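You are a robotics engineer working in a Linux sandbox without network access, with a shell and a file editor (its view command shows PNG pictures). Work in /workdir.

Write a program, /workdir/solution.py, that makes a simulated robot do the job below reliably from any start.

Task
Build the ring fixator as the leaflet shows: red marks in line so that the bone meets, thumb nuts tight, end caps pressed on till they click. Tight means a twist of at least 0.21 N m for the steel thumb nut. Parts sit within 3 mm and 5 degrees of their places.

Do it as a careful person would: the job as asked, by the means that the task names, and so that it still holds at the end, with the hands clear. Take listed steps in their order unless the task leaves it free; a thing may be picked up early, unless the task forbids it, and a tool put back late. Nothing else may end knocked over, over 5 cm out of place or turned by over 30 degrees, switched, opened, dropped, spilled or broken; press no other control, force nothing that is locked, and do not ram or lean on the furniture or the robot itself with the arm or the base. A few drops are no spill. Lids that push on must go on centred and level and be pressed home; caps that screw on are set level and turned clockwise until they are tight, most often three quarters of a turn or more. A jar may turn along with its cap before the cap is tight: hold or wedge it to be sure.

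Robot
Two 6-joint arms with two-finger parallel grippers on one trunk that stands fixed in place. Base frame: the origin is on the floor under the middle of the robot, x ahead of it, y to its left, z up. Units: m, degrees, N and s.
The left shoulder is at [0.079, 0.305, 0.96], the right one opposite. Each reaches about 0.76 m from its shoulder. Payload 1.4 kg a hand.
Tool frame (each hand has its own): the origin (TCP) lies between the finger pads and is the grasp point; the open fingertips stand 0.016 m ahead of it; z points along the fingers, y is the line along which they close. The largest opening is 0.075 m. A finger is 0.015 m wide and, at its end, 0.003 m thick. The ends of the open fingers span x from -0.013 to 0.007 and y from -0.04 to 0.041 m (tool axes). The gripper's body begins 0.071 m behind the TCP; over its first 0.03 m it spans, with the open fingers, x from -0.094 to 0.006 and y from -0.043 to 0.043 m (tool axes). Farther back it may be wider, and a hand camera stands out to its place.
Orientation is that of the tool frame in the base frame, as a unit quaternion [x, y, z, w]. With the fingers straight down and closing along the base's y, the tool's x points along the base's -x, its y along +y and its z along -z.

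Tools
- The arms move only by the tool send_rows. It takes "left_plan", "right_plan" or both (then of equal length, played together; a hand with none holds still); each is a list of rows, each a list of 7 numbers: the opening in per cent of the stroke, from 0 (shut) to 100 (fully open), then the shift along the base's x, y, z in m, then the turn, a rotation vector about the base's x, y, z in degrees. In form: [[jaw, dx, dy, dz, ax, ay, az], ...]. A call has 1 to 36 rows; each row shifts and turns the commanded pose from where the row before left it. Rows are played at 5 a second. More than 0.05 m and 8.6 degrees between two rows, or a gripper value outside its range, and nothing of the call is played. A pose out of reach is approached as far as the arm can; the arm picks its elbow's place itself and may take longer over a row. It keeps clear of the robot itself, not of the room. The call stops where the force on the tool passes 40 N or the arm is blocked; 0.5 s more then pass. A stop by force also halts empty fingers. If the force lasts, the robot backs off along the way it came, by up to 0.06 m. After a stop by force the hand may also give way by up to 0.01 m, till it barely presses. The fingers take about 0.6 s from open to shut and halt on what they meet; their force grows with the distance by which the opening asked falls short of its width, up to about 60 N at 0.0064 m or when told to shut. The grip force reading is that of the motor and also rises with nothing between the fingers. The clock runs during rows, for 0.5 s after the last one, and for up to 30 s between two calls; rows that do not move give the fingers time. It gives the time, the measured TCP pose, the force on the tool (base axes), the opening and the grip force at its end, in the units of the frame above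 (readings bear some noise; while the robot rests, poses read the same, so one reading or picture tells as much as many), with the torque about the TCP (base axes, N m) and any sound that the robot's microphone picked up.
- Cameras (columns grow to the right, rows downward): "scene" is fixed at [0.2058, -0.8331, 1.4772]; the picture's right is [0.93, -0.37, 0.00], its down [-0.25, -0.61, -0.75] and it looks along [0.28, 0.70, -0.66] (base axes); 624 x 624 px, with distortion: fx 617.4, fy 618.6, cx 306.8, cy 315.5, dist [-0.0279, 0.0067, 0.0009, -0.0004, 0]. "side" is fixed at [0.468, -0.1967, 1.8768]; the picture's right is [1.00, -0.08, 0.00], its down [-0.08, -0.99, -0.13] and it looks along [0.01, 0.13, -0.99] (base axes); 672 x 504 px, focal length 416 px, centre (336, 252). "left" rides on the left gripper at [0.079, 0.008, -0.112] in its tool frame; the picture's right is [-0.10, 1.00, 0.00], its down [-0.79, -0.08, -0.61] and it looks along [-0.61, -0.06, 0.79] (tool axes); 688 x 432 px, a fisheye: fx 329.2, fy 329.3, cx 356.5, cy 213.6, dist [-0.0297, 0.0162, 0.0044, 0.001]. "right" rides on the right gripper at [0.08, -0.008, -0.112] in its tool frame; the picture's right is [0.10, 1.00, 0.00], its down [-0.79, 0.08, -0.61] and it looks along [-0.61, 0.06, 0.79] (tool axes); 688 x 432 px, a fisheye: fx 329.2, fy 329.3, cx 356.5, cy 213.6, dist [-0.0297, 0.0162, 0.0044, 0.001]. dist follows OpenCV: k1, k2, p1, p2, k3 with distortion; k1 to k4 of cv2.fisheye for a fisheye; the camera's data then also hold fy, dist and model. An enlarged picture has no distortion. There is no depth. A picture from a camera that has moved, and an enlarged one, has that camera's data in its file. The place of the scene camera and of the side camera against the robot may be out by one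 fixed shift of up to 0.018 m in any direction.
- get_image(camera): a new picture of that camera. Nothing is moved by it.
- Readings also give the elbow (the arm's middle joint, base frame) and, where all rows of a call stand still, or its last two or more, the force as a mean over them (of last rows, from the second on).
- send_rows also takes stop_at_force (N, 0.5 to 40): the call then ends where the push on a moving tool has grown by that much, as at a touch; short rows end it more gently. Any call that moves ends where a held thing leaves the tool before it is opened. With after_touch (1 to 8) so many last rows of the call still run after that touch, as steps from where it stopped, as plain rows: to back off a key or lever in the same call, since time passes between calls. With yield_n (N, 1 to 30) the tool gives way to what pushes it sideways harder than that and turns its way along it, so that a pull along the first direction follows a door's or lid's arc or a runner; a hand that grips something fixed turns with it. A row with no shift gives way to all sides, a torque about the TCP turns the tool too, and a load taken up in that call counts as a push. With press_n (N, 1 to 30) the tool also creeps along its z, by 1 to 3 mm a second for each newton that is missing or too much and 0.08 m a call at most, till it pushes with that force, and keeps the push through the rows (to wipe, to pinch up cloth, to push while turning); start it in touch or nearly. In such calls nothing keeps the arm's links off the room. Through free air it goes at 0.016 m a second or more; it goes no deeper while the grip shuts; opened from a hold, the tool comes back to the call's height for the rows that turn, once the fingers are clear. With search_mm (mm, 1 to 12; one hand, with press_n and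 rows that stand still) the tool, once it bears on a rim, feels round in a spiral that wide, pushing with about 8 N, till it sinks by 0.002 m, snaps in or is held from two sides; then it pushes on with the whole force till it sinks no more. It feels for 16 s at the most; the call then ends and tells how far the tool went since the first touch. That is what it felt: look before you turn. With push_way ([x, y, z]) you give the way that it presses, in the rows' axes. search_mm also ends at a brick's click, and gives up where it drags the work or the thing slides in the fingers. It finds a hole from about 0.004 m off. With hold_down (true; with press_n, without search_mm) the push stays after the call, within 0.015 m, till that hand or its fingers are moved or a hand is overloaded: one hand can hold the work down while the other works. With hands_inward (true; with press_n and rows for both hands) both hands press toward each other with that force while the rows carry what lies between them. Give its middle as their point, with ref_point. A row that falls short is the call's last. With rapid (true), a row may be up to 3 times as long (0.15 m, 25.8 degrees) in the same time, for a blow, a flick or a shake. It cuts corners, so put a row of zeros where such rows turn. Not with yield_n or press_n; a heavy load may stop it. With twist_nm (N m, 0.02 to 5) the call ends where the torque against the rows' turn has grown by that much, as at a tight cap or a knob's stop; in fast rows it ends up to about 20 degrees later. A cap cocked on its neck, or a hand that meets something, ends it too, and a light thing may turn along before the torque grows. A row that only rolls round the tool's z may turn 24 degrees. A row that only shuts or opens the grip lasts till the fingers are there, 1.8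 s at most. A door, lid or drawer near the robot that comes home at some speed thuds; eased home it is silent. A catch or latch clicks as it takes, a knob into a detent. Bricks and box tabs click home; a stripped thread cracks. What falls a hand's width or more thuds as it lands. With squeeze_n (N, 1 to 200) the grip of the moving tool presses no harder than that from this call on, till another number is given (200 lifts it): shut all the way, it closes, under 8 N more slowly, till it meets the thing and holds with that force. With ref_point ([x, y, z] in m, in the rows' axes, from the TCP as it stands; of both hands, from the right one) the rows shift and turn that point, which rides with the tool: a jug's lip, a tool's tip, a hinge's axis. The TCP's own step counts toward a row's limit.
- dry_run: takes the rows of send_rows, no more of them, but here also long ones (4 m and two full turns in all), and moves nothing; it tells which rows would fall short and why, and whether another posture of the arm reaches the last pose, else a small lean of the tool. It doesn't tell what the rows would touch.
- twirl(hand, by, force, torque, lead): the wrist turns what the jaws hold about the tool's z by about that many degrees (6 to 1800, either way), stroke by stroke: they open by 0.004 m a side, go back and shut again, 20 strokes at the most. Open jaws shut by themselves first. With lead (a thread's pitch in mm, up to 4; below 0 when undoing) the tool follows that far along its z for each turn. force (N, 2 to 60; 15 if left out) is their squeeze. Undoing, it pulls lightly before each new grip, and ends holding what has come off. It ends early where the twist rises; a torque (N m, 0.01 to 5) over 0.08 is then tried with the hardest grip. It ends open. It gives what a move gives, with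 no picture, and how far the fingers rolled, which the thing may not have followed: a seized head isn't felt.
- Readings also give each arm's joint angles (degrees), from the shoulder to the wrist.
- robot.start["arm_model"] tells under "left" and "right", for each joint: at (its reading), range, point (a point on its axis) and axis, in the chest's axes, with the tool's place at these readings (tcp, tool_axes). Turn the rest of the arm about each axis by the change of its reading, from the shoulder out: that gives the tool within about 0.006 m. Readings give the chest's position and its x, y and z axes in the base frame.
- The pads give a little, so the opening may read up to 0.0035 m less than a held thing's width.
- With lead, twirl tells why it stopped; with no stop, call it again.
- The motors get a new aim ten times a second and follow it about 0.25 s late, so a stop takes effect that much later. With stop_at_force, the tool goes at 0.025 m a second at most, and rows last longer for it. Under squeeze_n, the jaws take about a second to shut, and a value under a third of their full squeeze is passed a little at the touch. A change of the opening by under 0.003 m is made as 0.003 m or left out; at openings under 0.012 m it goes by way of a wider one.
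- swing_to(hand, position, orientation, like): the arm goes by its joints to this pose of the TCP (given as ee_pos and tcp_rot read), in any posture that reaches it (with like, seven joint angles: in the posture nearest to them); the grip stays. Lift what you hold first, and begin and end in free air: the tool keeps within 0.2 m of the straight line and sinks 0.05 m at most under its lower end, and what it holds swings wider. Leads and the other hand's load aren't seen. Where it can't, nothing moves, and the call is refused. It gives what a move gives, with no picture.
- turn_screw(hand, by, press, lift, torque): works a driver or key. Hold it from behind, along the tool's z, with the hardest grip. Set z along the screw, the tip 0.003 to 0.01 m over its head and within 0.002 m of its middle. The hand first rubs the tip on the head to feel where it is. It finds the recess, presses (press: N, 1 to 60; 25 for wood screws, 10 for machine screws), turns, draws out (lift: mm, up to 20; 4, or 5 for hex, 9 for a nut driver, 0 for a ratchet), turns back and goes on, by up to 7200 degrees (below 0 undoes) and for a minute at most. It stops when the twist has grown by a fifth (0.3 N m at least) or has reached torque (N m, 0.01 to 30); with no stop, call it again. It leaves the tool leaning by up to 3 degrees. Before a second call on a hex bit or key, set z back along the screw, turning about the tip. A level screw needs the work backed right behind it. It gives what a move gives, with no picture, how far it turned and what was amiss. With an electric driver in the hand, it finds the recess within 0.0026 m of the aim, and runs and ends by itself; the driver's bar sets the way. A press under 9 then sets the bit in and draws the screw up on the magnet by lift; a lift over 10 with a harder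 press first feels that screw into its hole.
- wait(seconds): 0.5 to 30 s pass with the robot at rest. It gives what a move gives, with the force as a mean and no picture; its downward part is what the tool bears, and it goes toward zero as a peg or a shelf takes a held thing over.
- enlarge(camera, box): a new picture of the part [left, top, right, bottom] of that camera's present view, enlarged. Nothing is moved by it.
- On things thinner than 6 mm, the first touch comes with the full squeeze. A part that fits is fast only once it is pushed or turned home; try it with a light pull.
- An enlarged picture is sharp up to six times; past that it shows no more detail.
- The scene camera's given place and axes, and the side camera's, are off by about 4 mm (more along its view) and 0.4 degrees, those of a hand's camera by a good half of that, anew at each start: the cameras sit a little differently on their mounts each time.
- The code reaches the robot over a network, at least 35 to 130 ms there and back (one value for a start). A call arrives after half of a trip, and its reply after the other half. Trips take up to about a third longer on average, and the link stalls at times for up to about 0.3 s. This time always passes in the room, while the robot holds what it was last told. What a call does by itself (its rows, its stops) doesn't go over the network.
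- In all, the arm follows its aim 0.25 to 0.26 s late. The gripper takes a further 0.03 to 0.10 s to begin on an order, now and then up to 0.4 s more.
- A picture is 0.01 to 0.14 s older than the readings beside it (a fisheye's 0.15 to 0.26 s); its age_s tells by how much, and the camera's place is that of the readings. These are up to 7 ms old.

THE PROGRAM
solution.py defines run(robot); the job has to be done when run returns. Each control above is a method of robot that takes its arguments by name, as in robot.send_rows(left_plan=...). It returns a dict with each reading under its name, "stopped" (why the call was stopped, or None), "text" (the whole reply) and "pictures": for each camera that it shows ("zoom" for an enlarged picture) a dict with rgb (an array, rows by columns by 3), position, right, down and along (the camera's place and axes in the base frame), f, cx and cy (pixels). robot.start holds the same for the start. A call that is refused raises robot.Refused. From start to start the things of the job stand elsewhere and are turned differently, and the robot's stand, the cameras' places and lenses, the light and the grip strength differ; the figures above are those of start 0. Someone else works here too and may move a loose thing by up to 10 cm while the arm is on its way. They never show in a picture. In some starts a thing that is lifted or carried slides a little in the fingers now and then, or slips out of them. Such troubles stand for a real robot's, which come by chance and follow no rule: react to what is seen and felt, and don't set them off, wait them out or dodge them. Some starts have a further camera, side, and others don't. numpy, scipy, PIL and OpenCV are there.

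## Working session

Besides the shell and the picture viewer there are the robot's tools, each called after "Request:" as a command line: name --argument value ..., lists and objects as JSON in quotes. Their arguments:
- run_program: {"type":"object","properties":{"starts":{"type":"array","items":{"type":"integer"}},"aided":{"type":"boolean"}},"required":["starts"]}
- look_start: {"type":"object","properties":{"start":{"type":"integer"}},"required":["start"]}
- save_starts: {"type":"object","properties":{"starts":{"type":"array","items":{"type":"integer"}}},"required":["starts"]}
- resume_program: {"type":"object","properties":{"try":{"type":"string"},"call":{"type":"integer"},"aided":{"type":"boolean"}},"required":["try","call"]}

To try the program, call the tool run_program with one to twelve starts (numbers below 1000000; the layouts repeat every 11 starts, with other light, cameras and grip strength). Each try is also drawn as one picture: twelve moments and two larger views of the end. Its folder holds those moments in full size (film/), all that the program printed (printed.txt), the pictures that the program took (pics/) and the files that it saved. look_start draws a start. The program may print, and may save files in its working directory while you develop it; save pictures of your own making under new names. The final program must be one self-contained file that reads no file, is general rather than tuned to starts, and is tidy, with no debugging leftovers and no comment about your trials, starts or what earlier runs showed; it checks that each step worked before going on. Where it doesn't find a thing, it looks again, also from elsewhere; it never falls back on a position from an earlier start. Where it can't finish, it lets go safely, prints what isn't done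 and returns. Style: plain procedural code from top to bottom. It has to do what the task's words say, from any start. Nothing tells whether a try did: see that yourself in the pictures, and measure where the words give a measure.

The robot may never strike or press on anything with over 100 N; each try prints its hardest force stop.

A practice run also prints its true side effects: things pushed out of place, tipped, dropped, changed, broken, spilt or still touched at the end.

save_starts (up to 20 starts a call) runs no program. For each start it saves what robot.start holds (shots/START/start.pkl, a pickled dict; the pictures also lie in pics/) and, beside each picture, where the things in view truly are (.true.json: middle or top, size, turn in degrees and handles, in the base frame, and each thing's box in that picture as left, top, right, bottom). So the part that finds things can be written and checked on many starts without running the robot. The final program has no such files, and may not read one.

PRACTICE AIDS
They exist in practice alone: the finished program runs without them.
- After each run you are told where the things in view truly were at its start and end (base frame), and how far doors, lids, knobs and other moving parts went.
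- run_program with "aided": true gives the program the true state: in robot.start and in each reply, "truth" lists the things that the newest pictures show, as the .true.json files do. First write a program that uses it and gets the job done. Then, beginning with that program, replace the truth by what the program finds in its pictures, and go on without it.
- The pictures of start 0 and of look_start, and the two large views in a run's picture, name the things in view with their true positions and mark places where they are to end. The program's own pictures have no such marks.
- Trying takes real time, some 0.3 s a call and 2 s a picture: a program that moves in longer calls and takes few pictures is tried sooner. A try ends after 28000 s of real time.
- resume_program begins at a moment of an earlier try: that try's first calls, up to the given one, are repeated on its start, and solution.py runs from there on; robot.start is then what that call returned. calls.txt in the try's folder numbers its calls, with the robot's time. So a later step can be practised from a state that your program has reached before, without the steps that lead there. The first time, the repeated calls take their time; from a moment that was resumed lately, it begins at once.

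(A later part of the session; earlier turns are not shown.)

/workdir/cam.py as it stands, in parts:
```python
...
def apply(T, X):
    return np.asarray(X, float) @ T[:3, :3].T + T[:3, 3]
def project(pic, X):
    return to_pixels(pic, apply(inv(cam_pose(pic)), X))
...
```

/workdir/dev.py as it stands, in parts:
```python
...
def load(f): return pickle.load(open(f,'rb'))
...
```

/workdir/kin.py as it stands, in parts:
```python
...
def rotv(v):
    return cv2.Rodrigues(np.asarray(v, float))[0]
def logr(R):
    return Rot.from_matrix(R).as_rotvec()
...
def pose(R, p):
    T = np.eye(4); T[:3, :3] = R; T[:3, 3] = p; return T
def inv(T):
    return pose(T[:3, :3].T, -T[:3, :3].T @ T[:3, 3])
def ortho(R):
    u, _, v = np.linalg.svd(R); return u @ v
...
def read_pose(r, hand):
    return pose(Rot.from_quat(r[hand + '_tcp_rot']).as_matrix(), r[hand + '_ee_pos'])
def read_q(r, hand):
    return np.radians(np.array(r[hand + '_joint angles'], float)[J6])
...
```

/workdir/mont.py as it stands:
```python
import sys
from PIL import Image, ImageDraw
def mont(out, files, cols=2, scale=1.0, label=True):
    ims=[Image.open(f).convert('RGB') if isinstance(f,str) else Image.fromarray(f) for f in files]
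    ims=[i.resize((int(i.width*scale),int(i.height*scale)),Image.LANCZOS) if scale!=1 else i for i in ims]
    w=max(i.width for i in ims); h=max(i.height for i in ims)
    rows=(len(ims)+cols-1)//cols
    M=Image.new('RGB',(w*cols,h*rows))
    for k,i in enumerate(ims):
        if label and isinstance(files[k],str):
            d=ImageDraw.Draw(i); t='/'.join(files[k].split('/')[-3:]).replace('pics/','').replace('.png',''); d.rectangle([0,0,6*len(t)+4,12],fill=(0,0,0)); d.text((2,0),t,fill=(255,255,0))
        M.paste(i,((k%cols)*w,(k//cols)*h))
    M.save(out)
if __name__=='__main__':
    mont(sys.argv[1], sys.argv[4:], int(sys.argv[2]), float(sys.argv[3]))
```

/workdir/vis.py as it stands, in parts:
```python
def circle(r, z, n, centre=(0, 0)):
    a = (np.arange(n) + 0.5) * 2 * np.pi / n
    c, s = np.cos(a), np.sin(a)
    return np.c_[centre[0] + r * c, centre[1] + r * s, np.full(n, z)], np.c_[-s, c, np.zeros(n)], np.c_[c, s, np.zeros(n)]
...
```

```bash
cd /workdir && cat vis.py models.py dev.py t4.py
```

```text
def circle(r, z, n, centre=(0, 0)):
    a = (np.arange(n) + 0.5) * 2 * np.pi / n
    c, s = np.cos(a), np.sin(a)
    return np.c_[centre[0] + r * c, centre[1] + r * s, np.full(n, z)], np.c_[-s, c, np.zeros(n)], np.c_[c, s, np.zeros(n)]
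def segment(a, b, n):
    a, b = np.asarray(a, float), np.asarray(b, float)
    return a + ((np.arange(n) + 0.5) / n)[:, None] * (b - a), np.tile(unit(b - a), (n, 1))
def join(parts):
    return np.vstack([p[0] for p in parts]), np.vstack([p[1] for p in parts])
def hidden(X, eye, r, z0, z1, centre=(0, 0)):
    """Which of the points X an upright solid cylinder hides from the eye."""
    d = eye - X; o = X[:, :2] - centre
    a = (d[:, :2] ** 2).sum(1) + 1e-12; b = (o * d[:, :2]).sum(1); disc = b * b - a * ((o * o).sum(1) - r * r)
    s = np.sqrt(np.maximum(disc, 0)); dz = np.where(np.abs(d[:, 2]) < 1e-9, 1e-9, d[:, 2])
    ta, tb = (z0 - X[:, 2]) / dz, (z1 - X[:, 2]) / dz
    lo = np.maximum.reduce([(-b - s) / a, np.minimum(ta, tb), np.zeros(len(X))])
    hi = np.minimum.reduce([(-b + s) / a, np.maximum(ta, tb), np.ones(len(X))])
    return (disc > 0) & (hi > lo)
def flanks(r, z0, z1, eye, n, centre=(0, 0), r1=None):
    v = eye[:2] - centre; D = np.linalg.norm(v); a = np.arctan2(v[1], v[0]); b = np.arccos(min(r / D, 1))
    out = []
    for t in (a - b, a + b):
        u = np.array([np.cos(t), np.sin(t)])
        out.append(segment(np.r_[centre + r * u, z0], np.r_[centre + (r if r1 is None else r1) * u, z1], n))
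    return join(out)
def tube_edges(r, z0, z1, eye, gap, centre=(0, 0), bore=0):
    parts = [flanks(r, z0, z1, eye, max(3, int((z1 - z0) / gap)), centre)]
    for z, face in ((z0, eye[2] < z0), (z1, eye[2] > z1)):
        X, t, n = circle(r, z, max(12, int(6.28 * r / gap)), centre)
        k = face | (((eye - X) * n).sum(1) > 0); parts.append((X[k], t[k]))
        if face and bore: parts.append(circle(bore, z, max(8, int(6.28 * bore / gap)), centre))
    return join(parts)
def smooth(pic):
    if 'soft' not in pic:
        pic['soft'] = cv2.GaussianBlur(np.sqrt(pic['rgb'].astype(np.float32) / 255 + 0.02), (0, 0), 0.8)
    return pic['soft']
def image_edges(pic, T, X, t):
    uv = to_pixels(pic, apply(T, X)); d = to_pixels(pic, apply(T, X + 1e-4 * t)) - uv
    d /= np.linalg.norm(d, axis=1)[:, None] + 1e-12
    return uv, np.c_[-d[:, 1], d[:, 0]]
def inside(pic, uv, m=2):
    H, W = pic['rgb'].shape[:2]
    return (uv[:, 0] > m) & (uv[:, 1] > m) & (uv[:, 0] < W - 1 - m) & (uv[:, 1] < H - 1 - m)
def profiles(pic, uv, n, half, along=2.0):
    s = np.arange(-half - 1, half + 2, dtype=np.float32); t = np.c_[n[:, 1], -n[:, 0]]
    P = 0
    for k in (-2, -1, 0, 1, 2):
        g = (uv + t * k * along / 2)[:, None] + s[None, :, None] * n[:, None]
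        P = P + cv2.remap(smooth(pic), g.astype(np.float32), None, cv2.INTER_LINEAR, borderMode=cv2.BORDER_REPLICATE)
    return np.linalg.norm(P[:, 2:] - P[:, :-2], axis=2) / 10
def nearest_edges(pic, uv, n, half, floor=0.004):
    G = profiles(pic, uv, n, half + 1)
    a, b, c = G[:, :-2], G[:, 1:-1], G[:, 2:]
    off = np.arange(-half, half + 1) + 0.5 * (a - c) / np.minimum(a - 2 * b + c, -1e-9)
    score = np.where((b >= a) & (b > c) & (b > floor), np.sqrt(b) * np.exp(-0.5 * (np.clip(off, -99, 99) / (0.6 * half)) ** 2), 0)
    k = score.argmax(1); i = np.arange(len(uv))
    return off[i, k], np.where(score[i, k] > 0, b[i, k], 0)
def gradients(pic):
    if 'grad' not in pic:
        I = smooth(pic); gx = cv2.Sobel(I, -1, 1, 0, scale=0.125); gy = cv2.Sobel(I, -1, 0, 1, scale=0.125)
        xx, yy, xy = (gx * gx).sum(2), (gy * gy).sum(2), (gx * gy).sum(2)
        F = np.dstack([xx - yy, 2 * xy]); m = cv2.GaussianBlur(xx + yy, (0, 0), 1.0)
        pic['grad'] = cv2.GaussianBlur(F, (0, 0), 1.0) / (m[..., None] + 0.01 ** 2)
    return pic['grad']
def shift_scores(pic, uv, n, reach, blur=1.5):
    """How well the edges (uv, normals n) agree with the picture at each shift within reach."""
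    F = cv2.GaussianBlur(gradients(pic), (0, 0), blur); H, W = F.shape[:2]
    F = cv2.copyMakeBorder(F, 2 * reach, 2 * reach, 2 * reach, 2 * reach, cv2.BORDER_CONSTANT)
    S = np.zeros((2 * reach + 1, 2 * reach + 1), np.float32)
    for (u, v), (a, b) in zip(np.round(uv).astype(int), n):
        if -reach <= u < W + reach and -reach <= v < H + reach:
            S += F[v + reach:v + 3 * reach + 1, u + reach:u + 3 * reach + 1] @ np.float32([a * a - b * b, 2 * a * b])
    return S / max(len(uv), 1)
def twist(x):
    return pose(rotv(x[3:]), x[:3])
def fit_pose(views, T, edges, sigma, halves=(12, 8, 5, 3, 2, 2), T_prior=None):
    """views: (picture, transform into its camera); T: the model's pose; returns the pose that lays the model's edges on the pictures'."""
    T0 = T if T_prior is None else T_prior; sigma = np.asarray(sigma, float)
    for half in halves:
        rows = []
        for pic, V in views:
            C = V @ T; X, t = edges(inv(C)[:3, 3]); uv, n = image_edges(pic, C, X, t)
            k = inside(pic, uv) & (apply(C, X)[:, 2] > 0.02)
            if not k.any(): continue
            X, uv, n = X[k], uv[k], n[k]
            d, g = nearest_edges(pic, uv, n, half)
            J = np.stack([((to_pixels(pic, apply(C @ twist(e * 1e-5), X)) - uv) * n).sum(1) / 1e-5 for e in np.eye(6)], 1)
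            rows.append(np.c_[J, d, g])
        if not rows: return T, 0, np.inf, np.diag(sigma ** 2)
        rows = np.vstack(rows); J, d, g = rows[:, :6], rows[:, 6], rows[:, 7]
        D = inv(T) @ T0; back = np.r_[D[:3, 3], logr(D[:3, :3])]; x = np.zeros(6)
        for c in (half, half * 0.6, half * 0.4, half * 0.3):
            w = np.minimum(g / 0.015, 1) / (1 + ((d - J @ x) / max(c, 0.6)) ** 2) ** 2 / (1 + half / 3)
            H = J.T @ (J * w[:, None]) + np.diag(sigma ** -2)
            x = np.linalg.solve(H, J.T @ (w * d) + back / sigma ** 2)
        T = T @ twist(x)
    res = d - J @ x; good = (g > 0) & (np.abs(res) < 1.2)
    return T, good.mean(), np.sqrt((res[good] ** 2).mean()) if good.any() else np.inf, np.linalg.inv(H)
def slide(pic, C, edges, reach, blur=1.5, scales=(1,)):
    """Shifts the model's pose C (in the camera's axes) across the picture to its best match."""
    X, t = edges(inv(C)[:3, 3]); uv, n = image_edges(pic, C, X, t)
    k = inside(pic, uv, -reach / 2); X, uv, n = X[k], uv[k], n[k]
    mid = apply(C, X.mean(0)); m = to_pixels(pic, mid); best = None
    for s in scales:
        S = shift_scores(pic, m + (uv - m) * s, n, reach, blur); v, u = np.unravel_index(S.argmax(), S.shape)
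        if best is None or S[v, u] > best[0]: best = S[v, u], u - reach, v - reach, s
    score, du, dv, s = best
    d = rays(pic, m + [du, dv])[0]
    C = C.copy(); C[:3, 3] += d * np.linalg.norm(mid) / s - mid
    return C, score

ROD_TOP, ROD_R, THREAD_Z, RING_Z, RING_T = 0.173, 0.00295, 0.1395, 0.028, 0.006
RODS = np.array([[0.06, 0], [-0.03, 0.05196], [-0.03, -0.05196]])
def ring_edges(eye, z=0.0):
    """A ring's own axes: origin in the middle of its upper face, the red mark toward -x."""
    parts = []
    for r, side in ((0.07, 1), (0.0499, -1)):
        parts.append(circle(r, z, 120)[:2])
        X, t, n = circle(r, z - RING_T, 120); k = side * ((eye - X) * n).sum(1) > 0.2 * np.linalg.norm(eye - [0, 0, z])
        parts.append((X[k], t[k]))
    for a in range(15, 360, 15):
        if a not in (180, 90, 270, 30, 210):
            parts.append(circle(0.0037 if a in (120, 240) else 0.00172, z, 8, 0.06 * np.array([np.cos(np.radians(a)), np.sin(np.radians(a))])))
    for s in (-1, 1): parts.append(segment([-0.051, s * 0.007, z], [-0.069, s * 0.007, z], 10))
    return join(parts)
def base_edges(eye):
    parts = [ring_edges(eye, RING_Z)]
    c = np.array([[1, 1], [-1, 1], [-1, -1], [1, -1]]) * [0.0838, 0.0892]
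    for i in range(4): parts.append(segment(np.r_[c[i], 0.0115], np.r_[c[i - 1], 0.0115], 20))
    for c in RODS:
        parts.append(flanks(ROD_R, RING_Z, ROD_TOP - 0.001, eye, 40, c))
        parts.append(circle(0.002, ROD_TOP, 12, c))
        X, t, n = circle(ROD_R, THREAD_Z, 16, c); k = ((eye - X) * n).sum(1) > 0; parts.append((X[k], t[k]))
    return join(parts)
exec(open('/workdir/kin.py').read()); exec(open('/workdir/cam.py').read()); exec(open('/workdir/vis.py').read())
from mont import mont
np.set_printoptions(precision=4, suppress=True, linewidth=200)
def load(f): return pickle.load(open(f,'rb'))
def draw(pic, C, edges, im=None, col=(255,0,255), k=1):
    im = cv2.resize(pic['rgb'],None,fx=k,fy=k,interpolation=cv2.INTER_CUBIC) if im is None else im
    X,t = edges(inv(C)[:3,3]); uv=to_pixels(pic,apply(C,X))
    for u,v in uv:
        if abs(u)<3000 and abs(v)<3000: cv2.circle(im,(int(round(((u+.5)*k-.5)*16)),int(round(((v+.5)*k-.5)*16))),14,col,-1,cv2.LINE_AA,4)
    return im
import json
from PIL import Image
def loadpic(f):
    p=json.load(open(f+'.json')); p['rgb']=np.array(Image.open(f+'.png').convert('RGB'))
    for k in ('position','right','down','along','dist'):
        if k in p: p[k]=np.array(p[k])
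    return p
def calib(views, G, names, halves=(10,8,6,5,4,3,3,2,2,2), sig=None):
    """views: list of [pic, C, fn(eye,G)]"""
    G=dict(G); n=len(names)
    for half in halves:
        N=6*len(views)+n; A=[];B=[];Wt=[]
        for i,(pic,C,fn) in enumerate(views):
            eye=inv(C)[:3,3]; X,t=fn(eye,G); uv,nn=image_edges(pic,C,X,t); k=inside(pic,uv)
            J=np.zeros((len(X),N))
            for j,e in enumerate(np.eye(6)): J[:,6*i+j]=((to_pixels(pic,apply(C@twist(e*1e-6),X))-uv)*nn).sum(1)/1e-6
            for j,nm in enumerate(names):
                G2=dict(G); G2[nm]+=1e-8; X2=fn(eye,G2)[0]
                if len(X2)==len(X): J[:,6*len(views)+j]=((to_pixels(pic,apply(C,X2))-uv)*nn).sum(1)/1e-8
            d,g=nearest_edges(pic,uv[k],nn[k],half); A.append(J[k]);B.append(d);Wt.append(g)
        J=np.vstack(A);d=np.concatenate(B);g=np.concatenate(Wt);x=np.zeros(N)
        pr=np.r_[np.tile([0.01]*3+[0.05]*3 if sig is None else sig,len(views)),[0.002]*n]
        for c in (half,half*.6,half*.4,half*.3):
            w=np.minimum(g/0.015,1)/(1+((d-J@x)/max(c,.6))**2)**2
            H=J.T@(J*w[:,None])+np.diag(pr**-2); x=np.linalg.solve(H,J.T@(w*d))
        for i,v in enumerate(views): v[1]=v[1]@twist(x[6*i:6*i+6])
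        for j,nm in enumerate(names): G[nm]+=x[6*len(views)+j]
    res=d-J@x; good=(g>0)&(abs(res)<1.2); sd=np.sqrt(np.diag(np.linalg.inv(H)))[-n:]
    print('inl %.2f rms %.2f'%(good.mean(),np.sqrt((res[good]**2).mean())),' '.join('%s=%.2f(%.2f)'%(nm,G[nm]*1000,s*1000) for nm,s in zip(names,sd)))
    return G
exec(open('/workdir/models.py').read())
from dev import *
from scipy.optimize import least_squares
def joints(arm,r):
    q=read_q(r,arm['hand']); T=read_pose(r,arm['hand'])
    for _ in range(2):
        F,J,_=fk(arm,q,True); e=np.r_[T[:3,3]-F[:3,3],logr(T[:3,:3]@F[:3,:3].T)]
        W=np.r_[[1/0.0001]*3,[1/0.001]*3]; A=np.vstack([J*W[:,None],np.eye(6)/0.001]); b=np.r_[e*W,(read_q(r,arm['hand'])-q)/0.001]
        q=q+np.linalg.lstsq(A,b,rcond=None)[0]
    return q
def grav(arm,q):
    T,J,P=fk(arm,q,True); A=J[3:].T
    pts=[(P[1]+P[2])/2,(P[2]+P[3])/2,P[3],P[4],apply(T,[-0.0446,0,-0.09])]; m=[1.2,0.9,0.4,0.4,0.7]; first=[1,2,2,3,5]
    tau=np.zeros(6)
    for p,mm,f in zip(pts,m,first):
        for j in range(f+1): tau[j]+=A[j]@np.cross(p-P[j],[0,0,-9.81*mm])
    return tau
for D in ['runs/005_start3/','runs/005_start9/']:
    out=load(D+'fits.pkl'); S=load(D+'start.pkl')
    for h in ('left','right'):
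        arm=make_arm(S,h); M=inv(read_pose(S,h))@cam_pose(S['pictures'][h])
        obs=[(v[0],joints(arm,v[5]),v[4],read_pose(v[5],h)) for k,v in out.items() if k.startswith('k_'+h)]
        tau=np.array([grav(arm,o[1]) for o in obs])
        print(D,h,'pose vs fk(q) mm',np.abs(np.array([fk(arm,read_q(v[5],h))[:3,3]-read_pose(v[5],h)[:3,3] for k,v in out.items() if k.startswith('k_'+h)])).mean(0)*1000)
        for mode in (0,1,2):
            def res(x,raw=False):
                B=pose(np.eye(3),[0.533,0,0.74])@twist(np.r_[x[12:14],0,0,0,x[14]]); R=[]
                for (C,q,Cr,Tr),t in zip(obs,tau):
                    qq=q+x[:6]+(x[15:21]*t if mode else 0)
                    T=fk(arm,qq)@inv(fk(arm,q))@Tr
                    if mode==2: T=twist(x[21:27])@T
                    E=inv(T)@B@inv(C)@inv(M@twist(x[6:12]))
                    R.append(np.r_[E[:3,3]*1000,np.degrees(logr(E[:3,:3]))])
                R=np.array(R)
                if raw: return R
                return np.r_[(R/[.4,.4,.4,.15,.15,.15]).ravel(),x[:6]/0.04,x[6:9]/0.002,x[9:12]/0.005,x[12:14]/0.0005,x[14]/0.005,x[15:21]/0.01,x[21:24]/0.003,x[24:27]/0.005]
            x=least_squares(res,np.zeros(27),x_scale=0.001).x
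            print(' rms',np.round(res(x,True).std(0),2),'off',np.round(np.degrees(x[:6]),2),'cam',np.round(x[6:9]*1000,1),np.round(np.degrees(x[9:12]),2),'comp',np.round(np.degrees(x[15:21]),2),np.round(x[21:24]*1000,1),np.round(np.degrees(x[24:]),2))
    log=load(D+'log.pkl'); arm=make_arm(S,'right'); M=inv(read_pose(S,'right'))@cam_pose(S['pictures']['right'])
    for j in range(6):
        L=[l for l in log if l[0]==j]
        print(j,' '.join('%d'%round(100*np.degrees(joints(arm,l[2])-l[1])[j]) for l in L))
        # vision vs. encoders
        e=[]
        for i in (7,11,15,19,23,27,31):
            v=out['s_%d_%02d'%(j,i)]; T=pose(np.eye(3),[0.533,0,0.74])@inv(v[0])@inv(M); Tr=read_pose(v[5],'right'); e.append(np.r_[1000*(T[:3,3]-Tr[:3,3]),np.degrees(logr(T[:3,:3]@Tr[:3,:3].T))])
        e=np.array(e); e-=e.mean(0); print('    vis-enc sd',e.std(0).round(2), ' main', e[:,np.argmax(e[:,:3].std(0))].round(1))
```

View /workdir/start0/pics/000_scene.png

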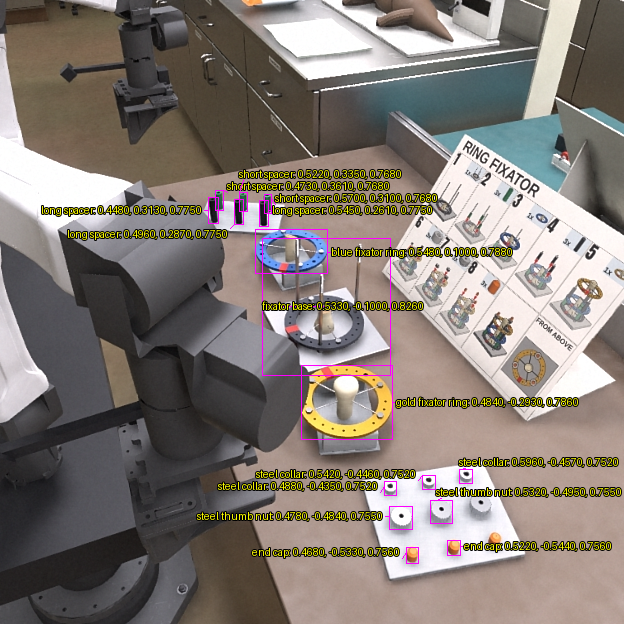

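```bash
cd /workdir && ls runs runs/007* start0/pics shots shots/0 shots/0/pics; cat e5.py t7.py; python3 -c "
import json
print(json.dumps(json.load(open('shots/0/pics/000_scene.true.json')))[:3500])"
```

```text
runs:
002_start0
003_start0
004_start0
005_start14
005_start3
005_start9
006_start3
007_start10
007_start2
007_start3
007_start4
007_start7
007_start8

runs/007_start10:
back.pkl
back.png
back30.pkl
back30.png
back30_tip.pkl
back30_tip.png
calls.txt
f_left_0.pkl
f_left_0.png
f_left_100.pkl
f_left_100.png
f_left_20.pkl
f_left_20.png
f_left_40.pkl
f_left_40.png
f_left_70.pkl
f_left_70.png
f_right_0.pkl
f_right_0.png
f_right_100.pkl
f_right_100.png
f_right_20.pkl
f_right_20.png
f_right_40.pkl
f_right_40.png
f_right_70.pkl
f_right_70.png
film
film.png
front.pkl
front.png
obl.pkl
obl.png
pics
printed.txt
side.pkl
side.png
side_tip.pkl
side_tip.png
solution.py
start.pkl
w_left_100.pkl
w_left_100.png
w_left_20.pkl
w_left_20.png
w_right_100.pkl
w_right_100.png
w_right_20.pkl
w_right_20.png

runs/007_start2:
back.pkl
back.png
back30.pkl
back30.png
back30_tip.pkl
back30_tip.png
calls.txt
f_left_0.pkl
f_left_0.png
f_left_100.pkl
f_left_100.png
f_left_20.pkl
f_left_20.png
f_left_40.pkl
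f_left_40.png
f_left_70.pkl
f_left_70.png
f_right_0.pkl
f_right_0.png
f_right_100.pkl
f_right_100.png
f_right_20.pkl
f_right_20.png
f_right_40.pkl
f_right_40.png
f_right_70.pkl
f_right_70.png
film
film.png
front.pkl
front.png
obl.pkl
obl.png
pics
printed.txt
side.pkl
side.png
side_tip.pkl
side_tip.png
solution.py
start.pkl
w_left_100.pkl
w_left_100.png
w_left_20.pkl
w_left_20.png
w_right_100.pkl
w_right_100.png
w_right_20.pkl
w_right_20.png

runs/007_start3:
back.pkl
back.png
back30.pkl
back30.png
back30_tip.pkl
back30_tip.png
calls.txt
f_left_0.pkl
f_left_0.png
f_left_100.pkl
f_left_100.png
f_left_20.pkl
f_left_20.png
f_left_40.pkl
f_left_40.png
f_left_70.pkl
f_left_70.png
f_right_0.pkl
f_right_0.png
f_right_100.pkl
f_right_100.png
f_right_20.pkl
f_right_20.png
f_right_40.pkl
f_right_40.png
f_right_70.pkl
f_right_70.png
film
film.png
front.pkl
front.png
obl.pkl
obl.png
pics
printed.txt
side.pkl
side.png
side_tip.pkl
side_tip.png
solution.py
start.pkl
w_left_100.pkl
w_left_100.png
w_left_20.pkl
w_left_20.png
w_right_100.pkl
w_right_100.png
w_right_20.pkl
w_right_20.png

runs/007_start4:
back.pkl
back.png
back30.pkl
back30.png
back30_tip.pkl
back30_tip.png
calls.txt
f_left_0.pkl
f_left_0.png
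f_left_100.pkl
f_left_100.png
f_left_20.pkl
f_left_20.png
f_left_40.pkl
f_left_40.png
f_left_70.pkl
f_left_70.png
f_right_0.pkl
f_right_0.png
f_right_100.pkl
f_right_100.png
f_right_20.pkl
f_right_20.png
f_right_40.pkl
f_right_40.png
f_right_70.pkl
f_right_70.png
film
film.png
front.pkl
front.png
obl.pkl
obl.png
pics
printed.txt
side.pkl
side.png
side_tip.pkl
side_tip.png
solution.py
start.pkl
w_left_100.pkl
w_left_100.png
w_left_20.pkl
w_left_20.png
w_right_100.pkl
w_right_100.png
w_right_20.pkl
w_right_20.png

runs/007_start7:
back.pkl
back.png
back30.pkl
back30.png
back30_tip.pkl
back30_tip.png
calls.txt
f_left_0.pkl
f_left_0.png
f_left_100.pkl
f_left_100.png
f_left_20.pkl
f_left_20.png
f_left_40.pkl
f_left_40.png
f_left_70.pkl
f_left_70.png
f_right_0.pkl
f_right_0.png
f_right_100.pkl
f_right_100.png
f_right_20.pkl
f_right_20.png
f_right_40.pkl
f_right_40.png
f_right_70.pkl
f_right_70.png
film
film.png
front.pkl
front.png
obl.pkl
obl.png
pics
printed.txt
side.pkl
side.png
side_tip.pkl
side_tip.png
solution.py
start.pkl
w_left_100.pkl
w_left_100.png
w_left_20.pkl
w_left_20.png
w_right_100.pkl
w_right_100.png
w_right_20.pkl
w_right_20.png

runs/007_start8:
back.pkl
back.png
back30.pkl
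back30.png
back30_tip.pkl
back30_tip.png
calls.txt
f_left_0.pkl
f_left_0.png
f_left_100.pkl
f_left_100.png
f_left_20.pkl
f_left_20.png
f_left_40.pkl
f_left_40.png
f_left_70.pkl
f_left_70.png
f_right_0.pkl
f_right_0.png
f_right_100.pkl
f_right_100.png
f_right_20.pkl
f_right_20.png
f_right_40.pkl
f_right_40.png
f_right_70.pkl
f_right_70.png
film
film.png
front.pkl
front.png
obl.pkl
obl.png
pics
printed.txt
side.pkl
side.png
side_tip.pkl
side_tip.png
solution.py
start.pkl
w_left_100.pkl
w_left_100.png
w_left_20.pkl
w_left_20.png
w_right_100.pkl
w_right_100.png
w_right_20.pkl
w_right_20.png

shots:
0
1
10
2
3
4
5
6
7
8
9

shots/0:
pics
start.pkl

shots/0/pics:
000_left.json
000_left.png
000_left.true.json
000_right.json
000_right.png
000_right.true.json
000_scene.json
000_scene.png
000_scene.true.json
000_side.json
000_side.png
000_side.true.json

start0/pics:
000_left.json
000_left.png
000_right.json
000_right.png
000_scene.json
000_scene.png
000_side.json
000_side.png
def run(robot):
    setup(robot); R,L='right','left'
    line(R,P(0,20,[0.35,-0.3,0.98])); line(L,P(0,10,[0.33,0.25,0.93]))
    for h in (L,R):
        line(h,P(0,5,[0.36,0.36 if h==L else -0.3,0.95]))
        for j in (100,70,40,20,0):
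            play(h,[ST[h]['cmd']]*5,jaw=j); print(h,j,ST['r'][h+'_opening'],ST['r'][h+'_grip_force'])
            X=apply(read_pose(ST['r'],h),[0,0,-0.005])
            zoom(h,X,250,'f_%s_%d'%(h,j))
            if j in (20,100): shot(h,'w_%s_%d'%(h,j))
        play(h,[ST[h]['cmd']]*5,jaw=100)
    line(L,P(0,30,[0.42,0.17,0.98]))
    line(R,P(85,55,[0.42,-0.10,1.04]))
    def v(tag,d=[-0.02,0,-0.1],s=260):
        zoom(R,apply(read_pose(ST['r'],L),d),s,tag)
    v('side'); v('side_tip',[0,0,-0.01],116)
    line(L,P(-60,30,[0.42,0.12,0.98])); v('obl')
    line(L,P(-90,55,[0.42,0.08,1.02])); v('front'); 
    line(L,P(-90,5,[0.38,0.12,0.96])); v('back'); 
    play(L,[ST[L]['cmd']]*5,jaw=30); v('back30'); v('back30_tip',[0,0,-0.01],116)
    pickle.dump({k:v for k,v in robot.start.items()},open('start.pkl','wb'))
from dev import *
import glob
from scipy.optimize import least_squares
res=[]; pts={'in':[], 'out':[]}
for D in sorted(glob.glob('runs/007_*/')):
  S=load(D+'start.pkl')
  for h in ('left','right'):
    M=inv(read_pose(S,h))@cam_pose(S['pictures'][h]); obs=[]; cons=[]
    for j in (100,70,40):
        pic,r=load(D+'f_%s_%d.pkl'%(h,j)); w=r[h+'_opening']
        g=cv2.GaussianBlur(pic['rgb'].astype(np.float32).max(2),(0,0),0.7); g=cv2.resize(g,None,fx=4,fy=4,interpolation=cv2.INTER_CUBIC)
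        for s in (-1,1):
            uv=to_pixels(pic,apply(inv(M),[0.006,s*(w/2+0.001),0.016])); uv2=to_pixels(pic,apply(inv(M),[0.006,s*(w/2+0.003),-0.02]))
            u,v=(uv*4).astype(int); roi=g[v-120:v+200,u-160:u+160]; th=(np.percentile(roi,8)+np.percentile(roi,70))/2
            n,lab=cv2.connectedComponents((g<th).astype(np.uint8)); L=lab[int(uv2[1]*4),int(uv2[0]*4)]
            if L==0: continue
            c=max(cv2.findContours((lab==L).astype(np.uint8),cv2.RETR_EXTERNAL,cv2.CHAIN_APPROX_NONE)[0],key=len)[:,0].astype(float); c=(c+0.5)/4-0.5
            near=c[np.linalg.norm(c-uv,axis=1)<35]
            if len(near)==0: continue
            top=near[near[:,1]<near[:,1].min()+0.8].mean(0)
            if (np.abs(near[:,1]-top[1]-10)<0.2).sum()>8: continue
            obs.append((pic,top,np.array([0.006,s*(w/2+0.001),0.016]))); cons.append((pic,c,top,s,w))
    f=lambda x:np.r_[np.concatenate([to_pixels(p,apply(inv(twist(x)@M),X))-t for p,t,X in obs]),x[3:]/0.004]
    o=least_squares(f,np.zeros(6),loss='soft_l1',x_scale=0.001); M2=twist(o.x)@M
    print(D,h,len(obs),np.round(o.x[:3]*1000,1),np.round(np.degrees(o.x[3:]),2),np.abs(o.fun[:-3]).max().round(1), np.round(M[:3,3],4))
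    if np.abs(o.fun[:-3]).max()>2.5: continue
    for pic,c,top,s,w in cons:
        c=c[::6]; c=c[(c[:,1]>top[1]-1)&(c[:,1]<top[1]+330)&(np.abs(c[:,0]-top[0])<260)&inside(pic,c)]
        d=rays(pic,c)@M2[:3,:3].T; e=M2[:3,3]
        Xo=e+d*((0.006-e[0])/d[:,0])[:,None]; Xi=e+d*((s*w/2-e[1])/d[:,1])[:,None]
        out=s*Xo[:,1]>w/2+0.001
        pts['out'].append(np.c_[s*Xo[out,1]-w/2,Xo[out,2]])
        if w>0.05: pts['in'].append(Xi[~out][:,[0,2]])
o=np.vstack(pts['out']); i=np.vstack(pts['in'])
print('outer: z, thickness'); 
for z in [0.0158,0.0155,0.015,0.014,0.012,0.009,0.006,0.003,0,-0.003,-0.006,-0.009,-0.012,-0.018,-0.024,-0.03,-0.036,-0.042]:
    k=np.abs(o[:,1]-z)<0.0002; print(z,np.round(np.percentile(o[k,0],[25,50,75])*1000,2) if k.any() else '')
print('inner: x, z')
for x in [0.005,0.004,0.002,0,-0.002,-0.004,-0.006,-0.008,-0.01,-0.014,-0.018,-0.024,-0.03,-0.04,-0.05,-0.06]:
    k=np.abs(i[:,0]-x)<0.0004; print(x,np.round(np.percentile(i[k,1],[25,50,75])*1000,2) if k.any() else '')
{"time_s": 0.0, "things": [{"name": "fixator base", "centre": [0.533, -0.1, 0.826], "size": [0.18, 0.17, 0.173], "yaw": -90.0, "tilt": 0, "foot_top_z": [0.74, 0.913], "box": [262, 238, 390, 375]}, {"name": "blue fixator ring", "centre": [0.548, 0.1, 0.788], "size": [0.14, 0.139, 0.063], "yaw": -35.0, "tilt": 0, "foot_top_z": [0.757, 0.82], "box": [255, 229, 327, 273]}, {"name": "gold fixator ring", "centre": [0.484, -0.293, 0.786], "size": [0.14, 0.139, 0.074], "yaw": -177.0, "tilt": 0, "foot_top_z": [0.749, 0.823], "box": [301, 365, 392, 439]}, {"name": "long spacer", "centre": [0.448, 0.313, 0.775], "size": [0.016, 0.016, 0.055], "yaw": -118.0, "tilt": 0, "foot_top_z": [0.748, 0.803], "box": [208, 197, 218, 223]}, {"name": "short spacer", "centre": [0.473, 0.361, 0.768], "size":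 [0.016, 0.016, 0.04], "yaw": -118.0, "tilt": 0, "foot_top_z": [0.748, 0.788], "box": [215, 190, 223, 210]}, {"name": "steel collar", "centre": [0.488, -0.435, 0.752], "size": [0.017, 0.017, 0.009], "yaw": -102.0, "tilt": 0, "foot_top_z": [0.748, 0.757], "box": [384, 481, 396, 495]}, {"name": "long spacer", "centre": [0.496, 0.287, 0.775], "size": [0.016, 0.016, 0.055], "yaw": -118.0, "tilt": 0, "foot_top_z": [0.748, 0.803], "box": [234, 199, 243, 224]}, {"name": "short spacer", "centre": [0.522, 0.335, 0.768], "size": [0.016, 0.016, 0.04], "yaw": -118.0, "tilt": 0, "foot_top_z": [0.748, 0.788], "box": [239, 192, 247, 211]}, {"name": "steel collar", "centre": [0.542, -0.446, 0.752], "size": [0.017, 0.017, 0.009], "yaw": -102.0, "tilt": 0, "foot_top_z": [0.748, 0.757], "box": [422, 475, 435, 489]}, {"name": "long spacer", "centre": [0.545, 0.261, 0.775], "size": [0.016, 0.016, 0.055], "yaw": -118.0, "tilt": 0, "foot_top_z": [0.748, 0.803], "box": [259, 200, 268, 226]}, {"name": "short spacer", "centre": [0.57, 0.31, 0.768], "size": [0.016, 0.016, 0.04], "yaw": -118.0, "tilt": 0, "foot_top_z": [0.748, 0.788], "box": [264, 194, 271, 213]}, {"name": "steel collar", "centre": [0.596, -0.457, 0.752], "size": [0.017, 0.017, 0.009], "yaw": -102.0, "tilt": 0, "foot_top_z": [0.748, 0.757], "box": [459, 469, 472, 483]}, {"name": "steel thumb nut", "centre": [0.478, -0.484, 0.755], "size": [0.028, 0.028, 0.015], "yaw": -102.0, "tilt": 0, "foot_top_z": [0.748, 0.763], "box": [389, 506, 412, 529]}, {"name": "end cap", "centre": [0.468, -0.533, 0.756], "size": [0.014, 0.014, 0.016], "yaw": -102.0, "tilt": 0, "foot_top_z": [0.748, 0.764], "box": [406, 547, 418, 563]}, {"name": "steel thumb nut", "centre": [0.532, -0.495, 0.755], "size": [0.028, 0.028, 0.015], "yaw": -102.0, "tilt": 0, "foot_top_z":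 [0.748, 0.763], "box": [430, 500, 452, 523]}, {"name": "end cap", "centre": [0.522, -0.544, 0.756], "size": [0.014, 0.014, 0.016], "yaw": -102.0, "tilt": 0, "foot_top_z": [0.748, 0.764], "box": [447, 540, 460, 555]}]}
```

```bash
cd /workdir && python3 mont.py tmp/m.png 3 0.62 runs/007_start3/f_right_100.png runs/007_start3/f_right_40.png runs/007_start3/f_right_0.png runs/007_start3/side.png runs/007_start3/side_tip.png runs/007_start3/back30_tip.png; python3 - <<'E'
from dev import *
S=load('shots/0/start.pkl'); print(S.keys()); print(S['arm_model']['left']); print(S['text'][-600:])
E
```

```text
dict_keys(['stopped', 'text', 'clock', 'left_ee_pos', 'left_tcp_rot', 'left_force', 'left_torque', 'left_opening', 'left_grip_force', 'left_joint angles', 'left_elbow', 'right_ee_pos', 'right_tcp_rot', 'right_force', 'right_torque', 'right_opening', 'right_grip_force', 'right_joint angles', 'right_elbow', 'chest position', 'chest axes', 'pictures', 'arm_model'])
{'at': [-14.3, 6.71, 0.0, 102.3, 71.09, 90.68, -14.23], 'range': [[-148.0, 173.0], [-88.0, 118.0], [0.0, 0.0], [2.0, 175.0], [-88.0, 88.0], [2.0, 178.0], [-118.0, 118.0]], 'point': [[0.06, 0.3, -0.0409], [0.0794, 0.3049, 0.0], [0.0794, 0.3049, 0.0], [0.1093, 0.3125, 0.2622], [0.3527, 0.3746, 0.2391], [0.3908, 0.3843, 0.165], [0.3524, 0.375, 0.1298]], 'axis': [[0.0, 0.0, -1.0], [-0.247, 0.969, 0.0], [0.0, 0.0, 0.0], [-0.247, 0.969, 0.0], [-0.247, 0.969, 0.0], [0.969, 0.247, -0.0018], [0.0046, -0.0111, 0.9999]], 'slides': [False, False, False, False, False, False, False], 'tcp': [0.3078, 0.3764, -0.001], 'tool_axes': [[-1.0, -0.0013, 0.0046], [-0.0012, 0.9999, 0.0111], [-0.0046, 0.0111, -0.9999]]}

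left_force: [0.5, 0.2, -0.5]
left_torque: [0.02, 0.02, 0.0]
left_opening: 0.0749
left_grip_force: 0.1
left_joint angles: [-14.3, 6.7, 0.0, 102.3, 71.1, 90.7, -14.2]
left_elbow: [0.109, 0.3121, 1.222]
right_ee_pos: [0.1855, -0.5275, 1.0276]
right_tcp_rot: [0.001, 1.0, -0.006, -0.003]
right_force: [0.3, -0.3, 0.1]
right_torque: [-0.03, 0.03, 0.02]
right_opening: 0.0749
right_grip_force: 0.0
right_joint angles: [-52.9, 3.1, 0.0, 90.6, 86.0, 90.6, -52.8]
right_elbow: [0.0801, -0.3269, 1.224]
chest position: [0.0001, 0.0, 0.96]
chest axes: [[1.0, -0.0004, 0.0], [0.0004, 1.0, 0.0], [0.0, 0.0, 1.0]]
```

View /workdir/tmp/m.png

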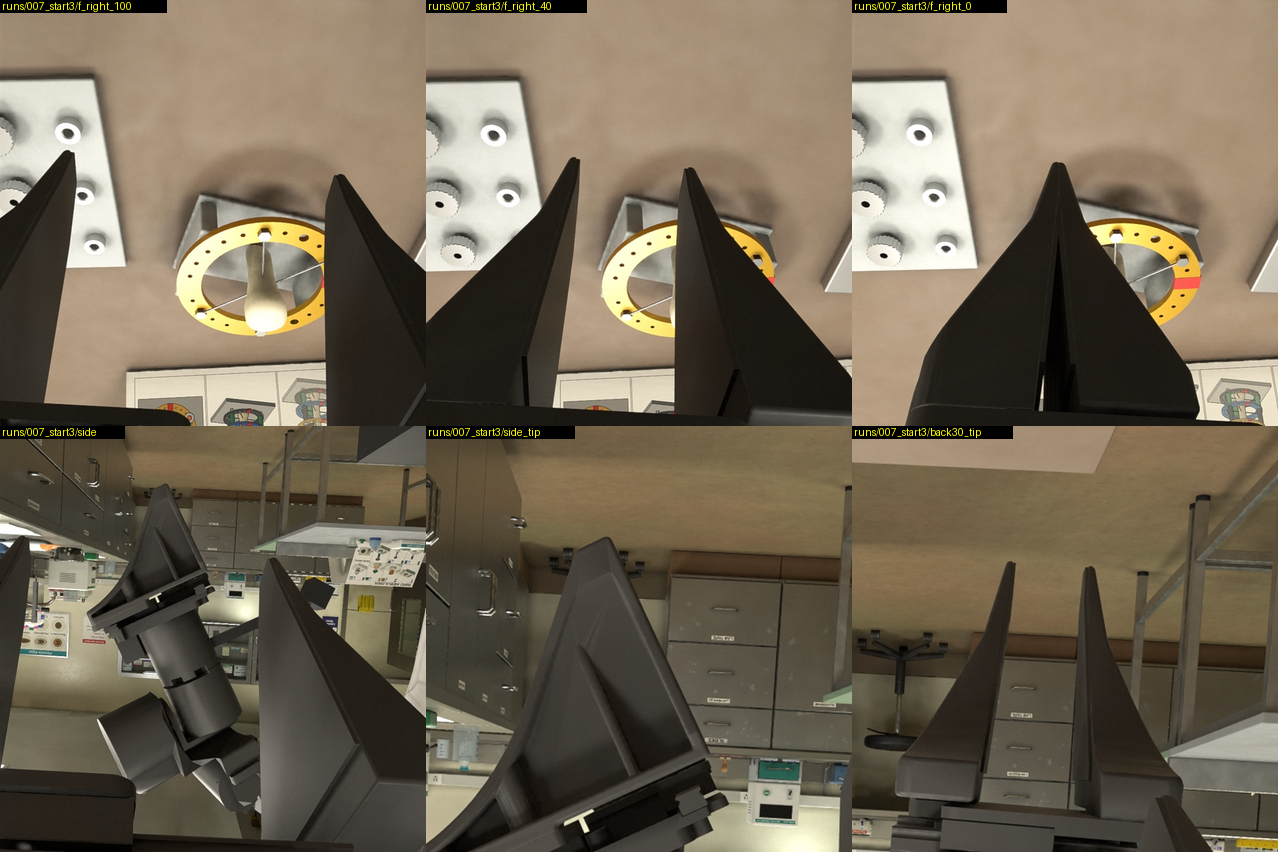

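```bash
cd /workdir && mkdir -p old && cp *.py old/ && cat > t8.py <<'E'
from dev import *
import glob
from scipy.optimize import least_squares
data=[]
for D in sorted(glob.glob('runs/005_*/'))+sorted(glob.glob('runs/007_*/')):
    S=load(D+'start.pkl')
    for f in glob.glob(D+'*.pkl'):
        o=load(f)
        if isinstance(o,tuple) and len(o)==2 and 'left_ee_pos' in o[1]:
            for h in ('left','right'): data.append((h,read_q(o[1],h),read_pose(o[1],h),S['chest position'],S['chest axes']))
print(len(data))
def F(c,q,h,cp,ca):
    Rz=lambda a:rotv([0,0,a]); Ry=lambda a:rotv([0,a,0]); Rx=lambda a:rotv([a,0,0])
    e=lambda a:np.array([np.sin(a),0,np.cos(a)])
    phi=q[1]+q[2]+q[3]
    W=np.array([c[2],0,c[9]])+c[3]*e(q[1])+c[4]*e(q[1]+q[2]-c[5])+c[6]*e(phi)
    R=Ry(phi)@Rx(np.pi/2-q[4])@Rz(-q[5])
    p=W+R@[c[8],c[10],c[7]]
    C=ortho(np.array(ca,float).T)
    return pose(C,cp)@pose(Rz(-q[0]),[c[0],c[1]*(1 if h=='left' else -1),0])@pose(R,p)
def res(c):
    r=[]
    for h,q,T,cp,ca in data[::3]:
        E=inv(F(c,q,h,cp,ca))@T; r.append(np.r_[E[:3,3]*1000,np.degrees(logr(E[:3,:3]))])
    return np.array(r)
c0=[.06,.3,.02,.264,.2523,np.radians(13.76),.074,.166,.0446,0,0]
o=least_squares(lambda c:res(c).ravel(),c0,x_scale=0.001); print(np.round(o.x,5),np.degrees(o.x[5])); print(res(o.x).mean(0),res(o.x).std(0))
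for s in range(11):
    S=load('shots/%d/start.pkl'%s); print(s,S['chest position'],S['chest axes'][0],S['left_ee_pos'],S['right_ee_pos'],list(S['pictures']))
E
python3 t8.py; python3 mont.py tmp/m.png 4 0.45 $(for s in 0 1 2 3 4 5 6 7 8 9 10; do echo shots/$s/pics/000_scene.png; done)
```

```text
Traceback (most recent call last):
  File "/workdir/t8.py", line 6, in <module>
    S=load(D+'start.pkl')
  File "/workdir/dev.py", line 4, in load
    def load(f): return pickle.load(open(f,'rb'))
                                    ~~~~^^^^^^^^
FileNotFoundError: [Errno 2] No such file or directory: 'runs/005_start14/start.pkl'
```

View /workdir/tmp/m.png

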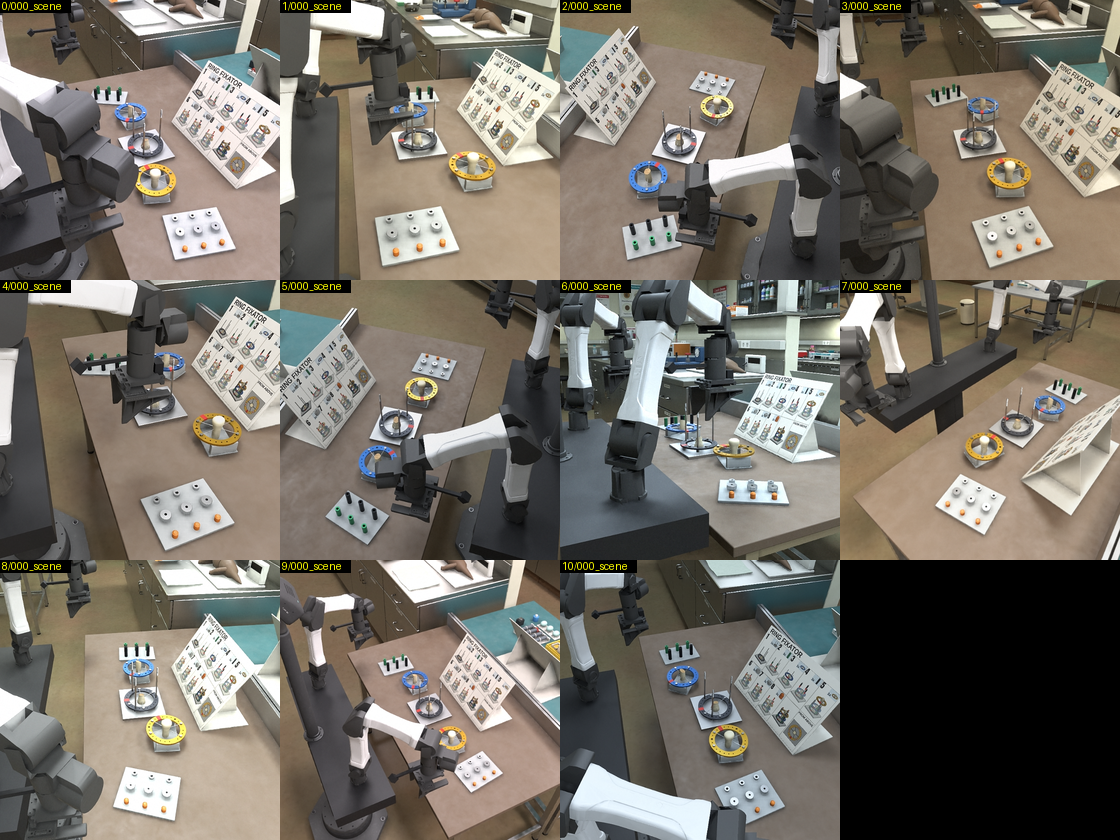

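```bash
cd /workdir && sed -i "s#runs/005_\*/#runs/005_start[39]/#" t8.py && python3 t8.py
```

```text
596
[ 0.402   0.2569 -0.4849  0.3152  0.6404  1.3371  0.2805 -0.1143 -0.0293 -0.6967  0.0895] 76.60992540401412
[  0.       0.      -0.     -12.7344  -0.0132 -16.3115] [ 65.8821 120.4811  29.9611  34.4369   0.0714  33.8188]
0 [0.0001, 0.0, 0.96] [1.0, -0.0004, 0.0] [0.3077, 0.3763, 0.959] [0.1855, -0.5275, 1.0276] ['scene', 'right', 'left', 'side']
1 [0.0, 0.0, 0.9601] [1.0, -0.0004, 0.0] [0.2745, 0.575, 0.9611] [0.267, -0.0513, 0.9615] ['scene', 'right', 'left', 'side']
2 [-0.0, 0.0002, 0.9599] [1.0, -0.0004, 0.0] [0.301, 0.3935, 0.9592] [0.2449, -0.5957, 0.9625] ['scene', 'right', 'left', 'side']
3 [-0.0, 0.0001, 0.9601] [1.0, -0.0004, 0.0] [0.2988, 0.4053, 0.9832] [0.213, -0.5142, 0.9614] ['scene', 'right', 'left', 'side']
4 [-0.0, -0.0001, 0.9599] [1.0, -0.0004, 0.0] [0.3013, 0.3989, 0.9992] [0.3535, -0.2451, 0.9614] ['scene', 'right', 'left', 'side']
5 [-0.0, 0.0, 0.9601] [1.0, -0.0004, 0.0] [0.2932, 0.4125, 0.9602] [0.2207, -0.5106, 0.9921] ['scene', 'right', 'left', 'side']
6 [0.0001, -0.0002, 0.9601] [1.0, -0.0004, 0.0] [0.2194, 0.5085, 0.9603] [0.3217, -0.0888, 0.9613] ['scene', 'right', 'left', 'side']
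7 [-0.0001, 0.0, 0.96] [1.0, -0.0004, 0.0] [0.3016, 0.3947, 0.9607] [0.2032, -0.5229, 0.9614] ['scene', 'right', 'left', 'side']
8 [0.0001, 0.0, 0.9599] [1.0, -0.0004, 0.0] [0.2717, 0.4546, 1.0004] [0.253, -0.4739, 0.9611] ['scene', 'right', 'left', 'side']
9 [0.0001, -0.0, 0.9601] [1.0, -0.0004, 0.0] [0.2968, 0.4124, 0.961] [0.2173, -0.5083, 0.9879] ['scene', 'right', 'left', 'side']
10 [0.0, 0.0, 0.96] [1.0, 0.0, 0.0] [0.2333, 0.4975, 0.9606] [0.2871, -0.4287, 0.9608] ['scene', 'right', 'left', 'side']
```

```bash
cd /workdir && python3 - <<'E'
from dev import *
# overlay tool-frame grid on the side view of the left gripper
D='runs/007_start3/'
ims=[]
for tag in ('side','obl','back'):
    pic,r=load(D+tag+'.pkl'); T=read_pose(r,'left'); im=pic['rgb'].copy()
    im=(np.sqrt(im/255.)*255).astype(np.uint8)
    for X,c in (([0,0,0],(255,0,0)),([0.079,0.008,-0.112],(0,255,0)),([-0.0446,0,-0.166],(0,0,255)),([0.006,0,-0.058],(255,255,0)),([-0.0446,0,-0.08],(255,0,255))):
        u,v=project(pic,apply(T,X)); cv2.circle(im,(int(u),int(v)),4,c,-1)
    ims.append(im)
Image.fromarray(np.hstack(ims)).save('tmp/m.png')
E
```

```text
(no output)
```

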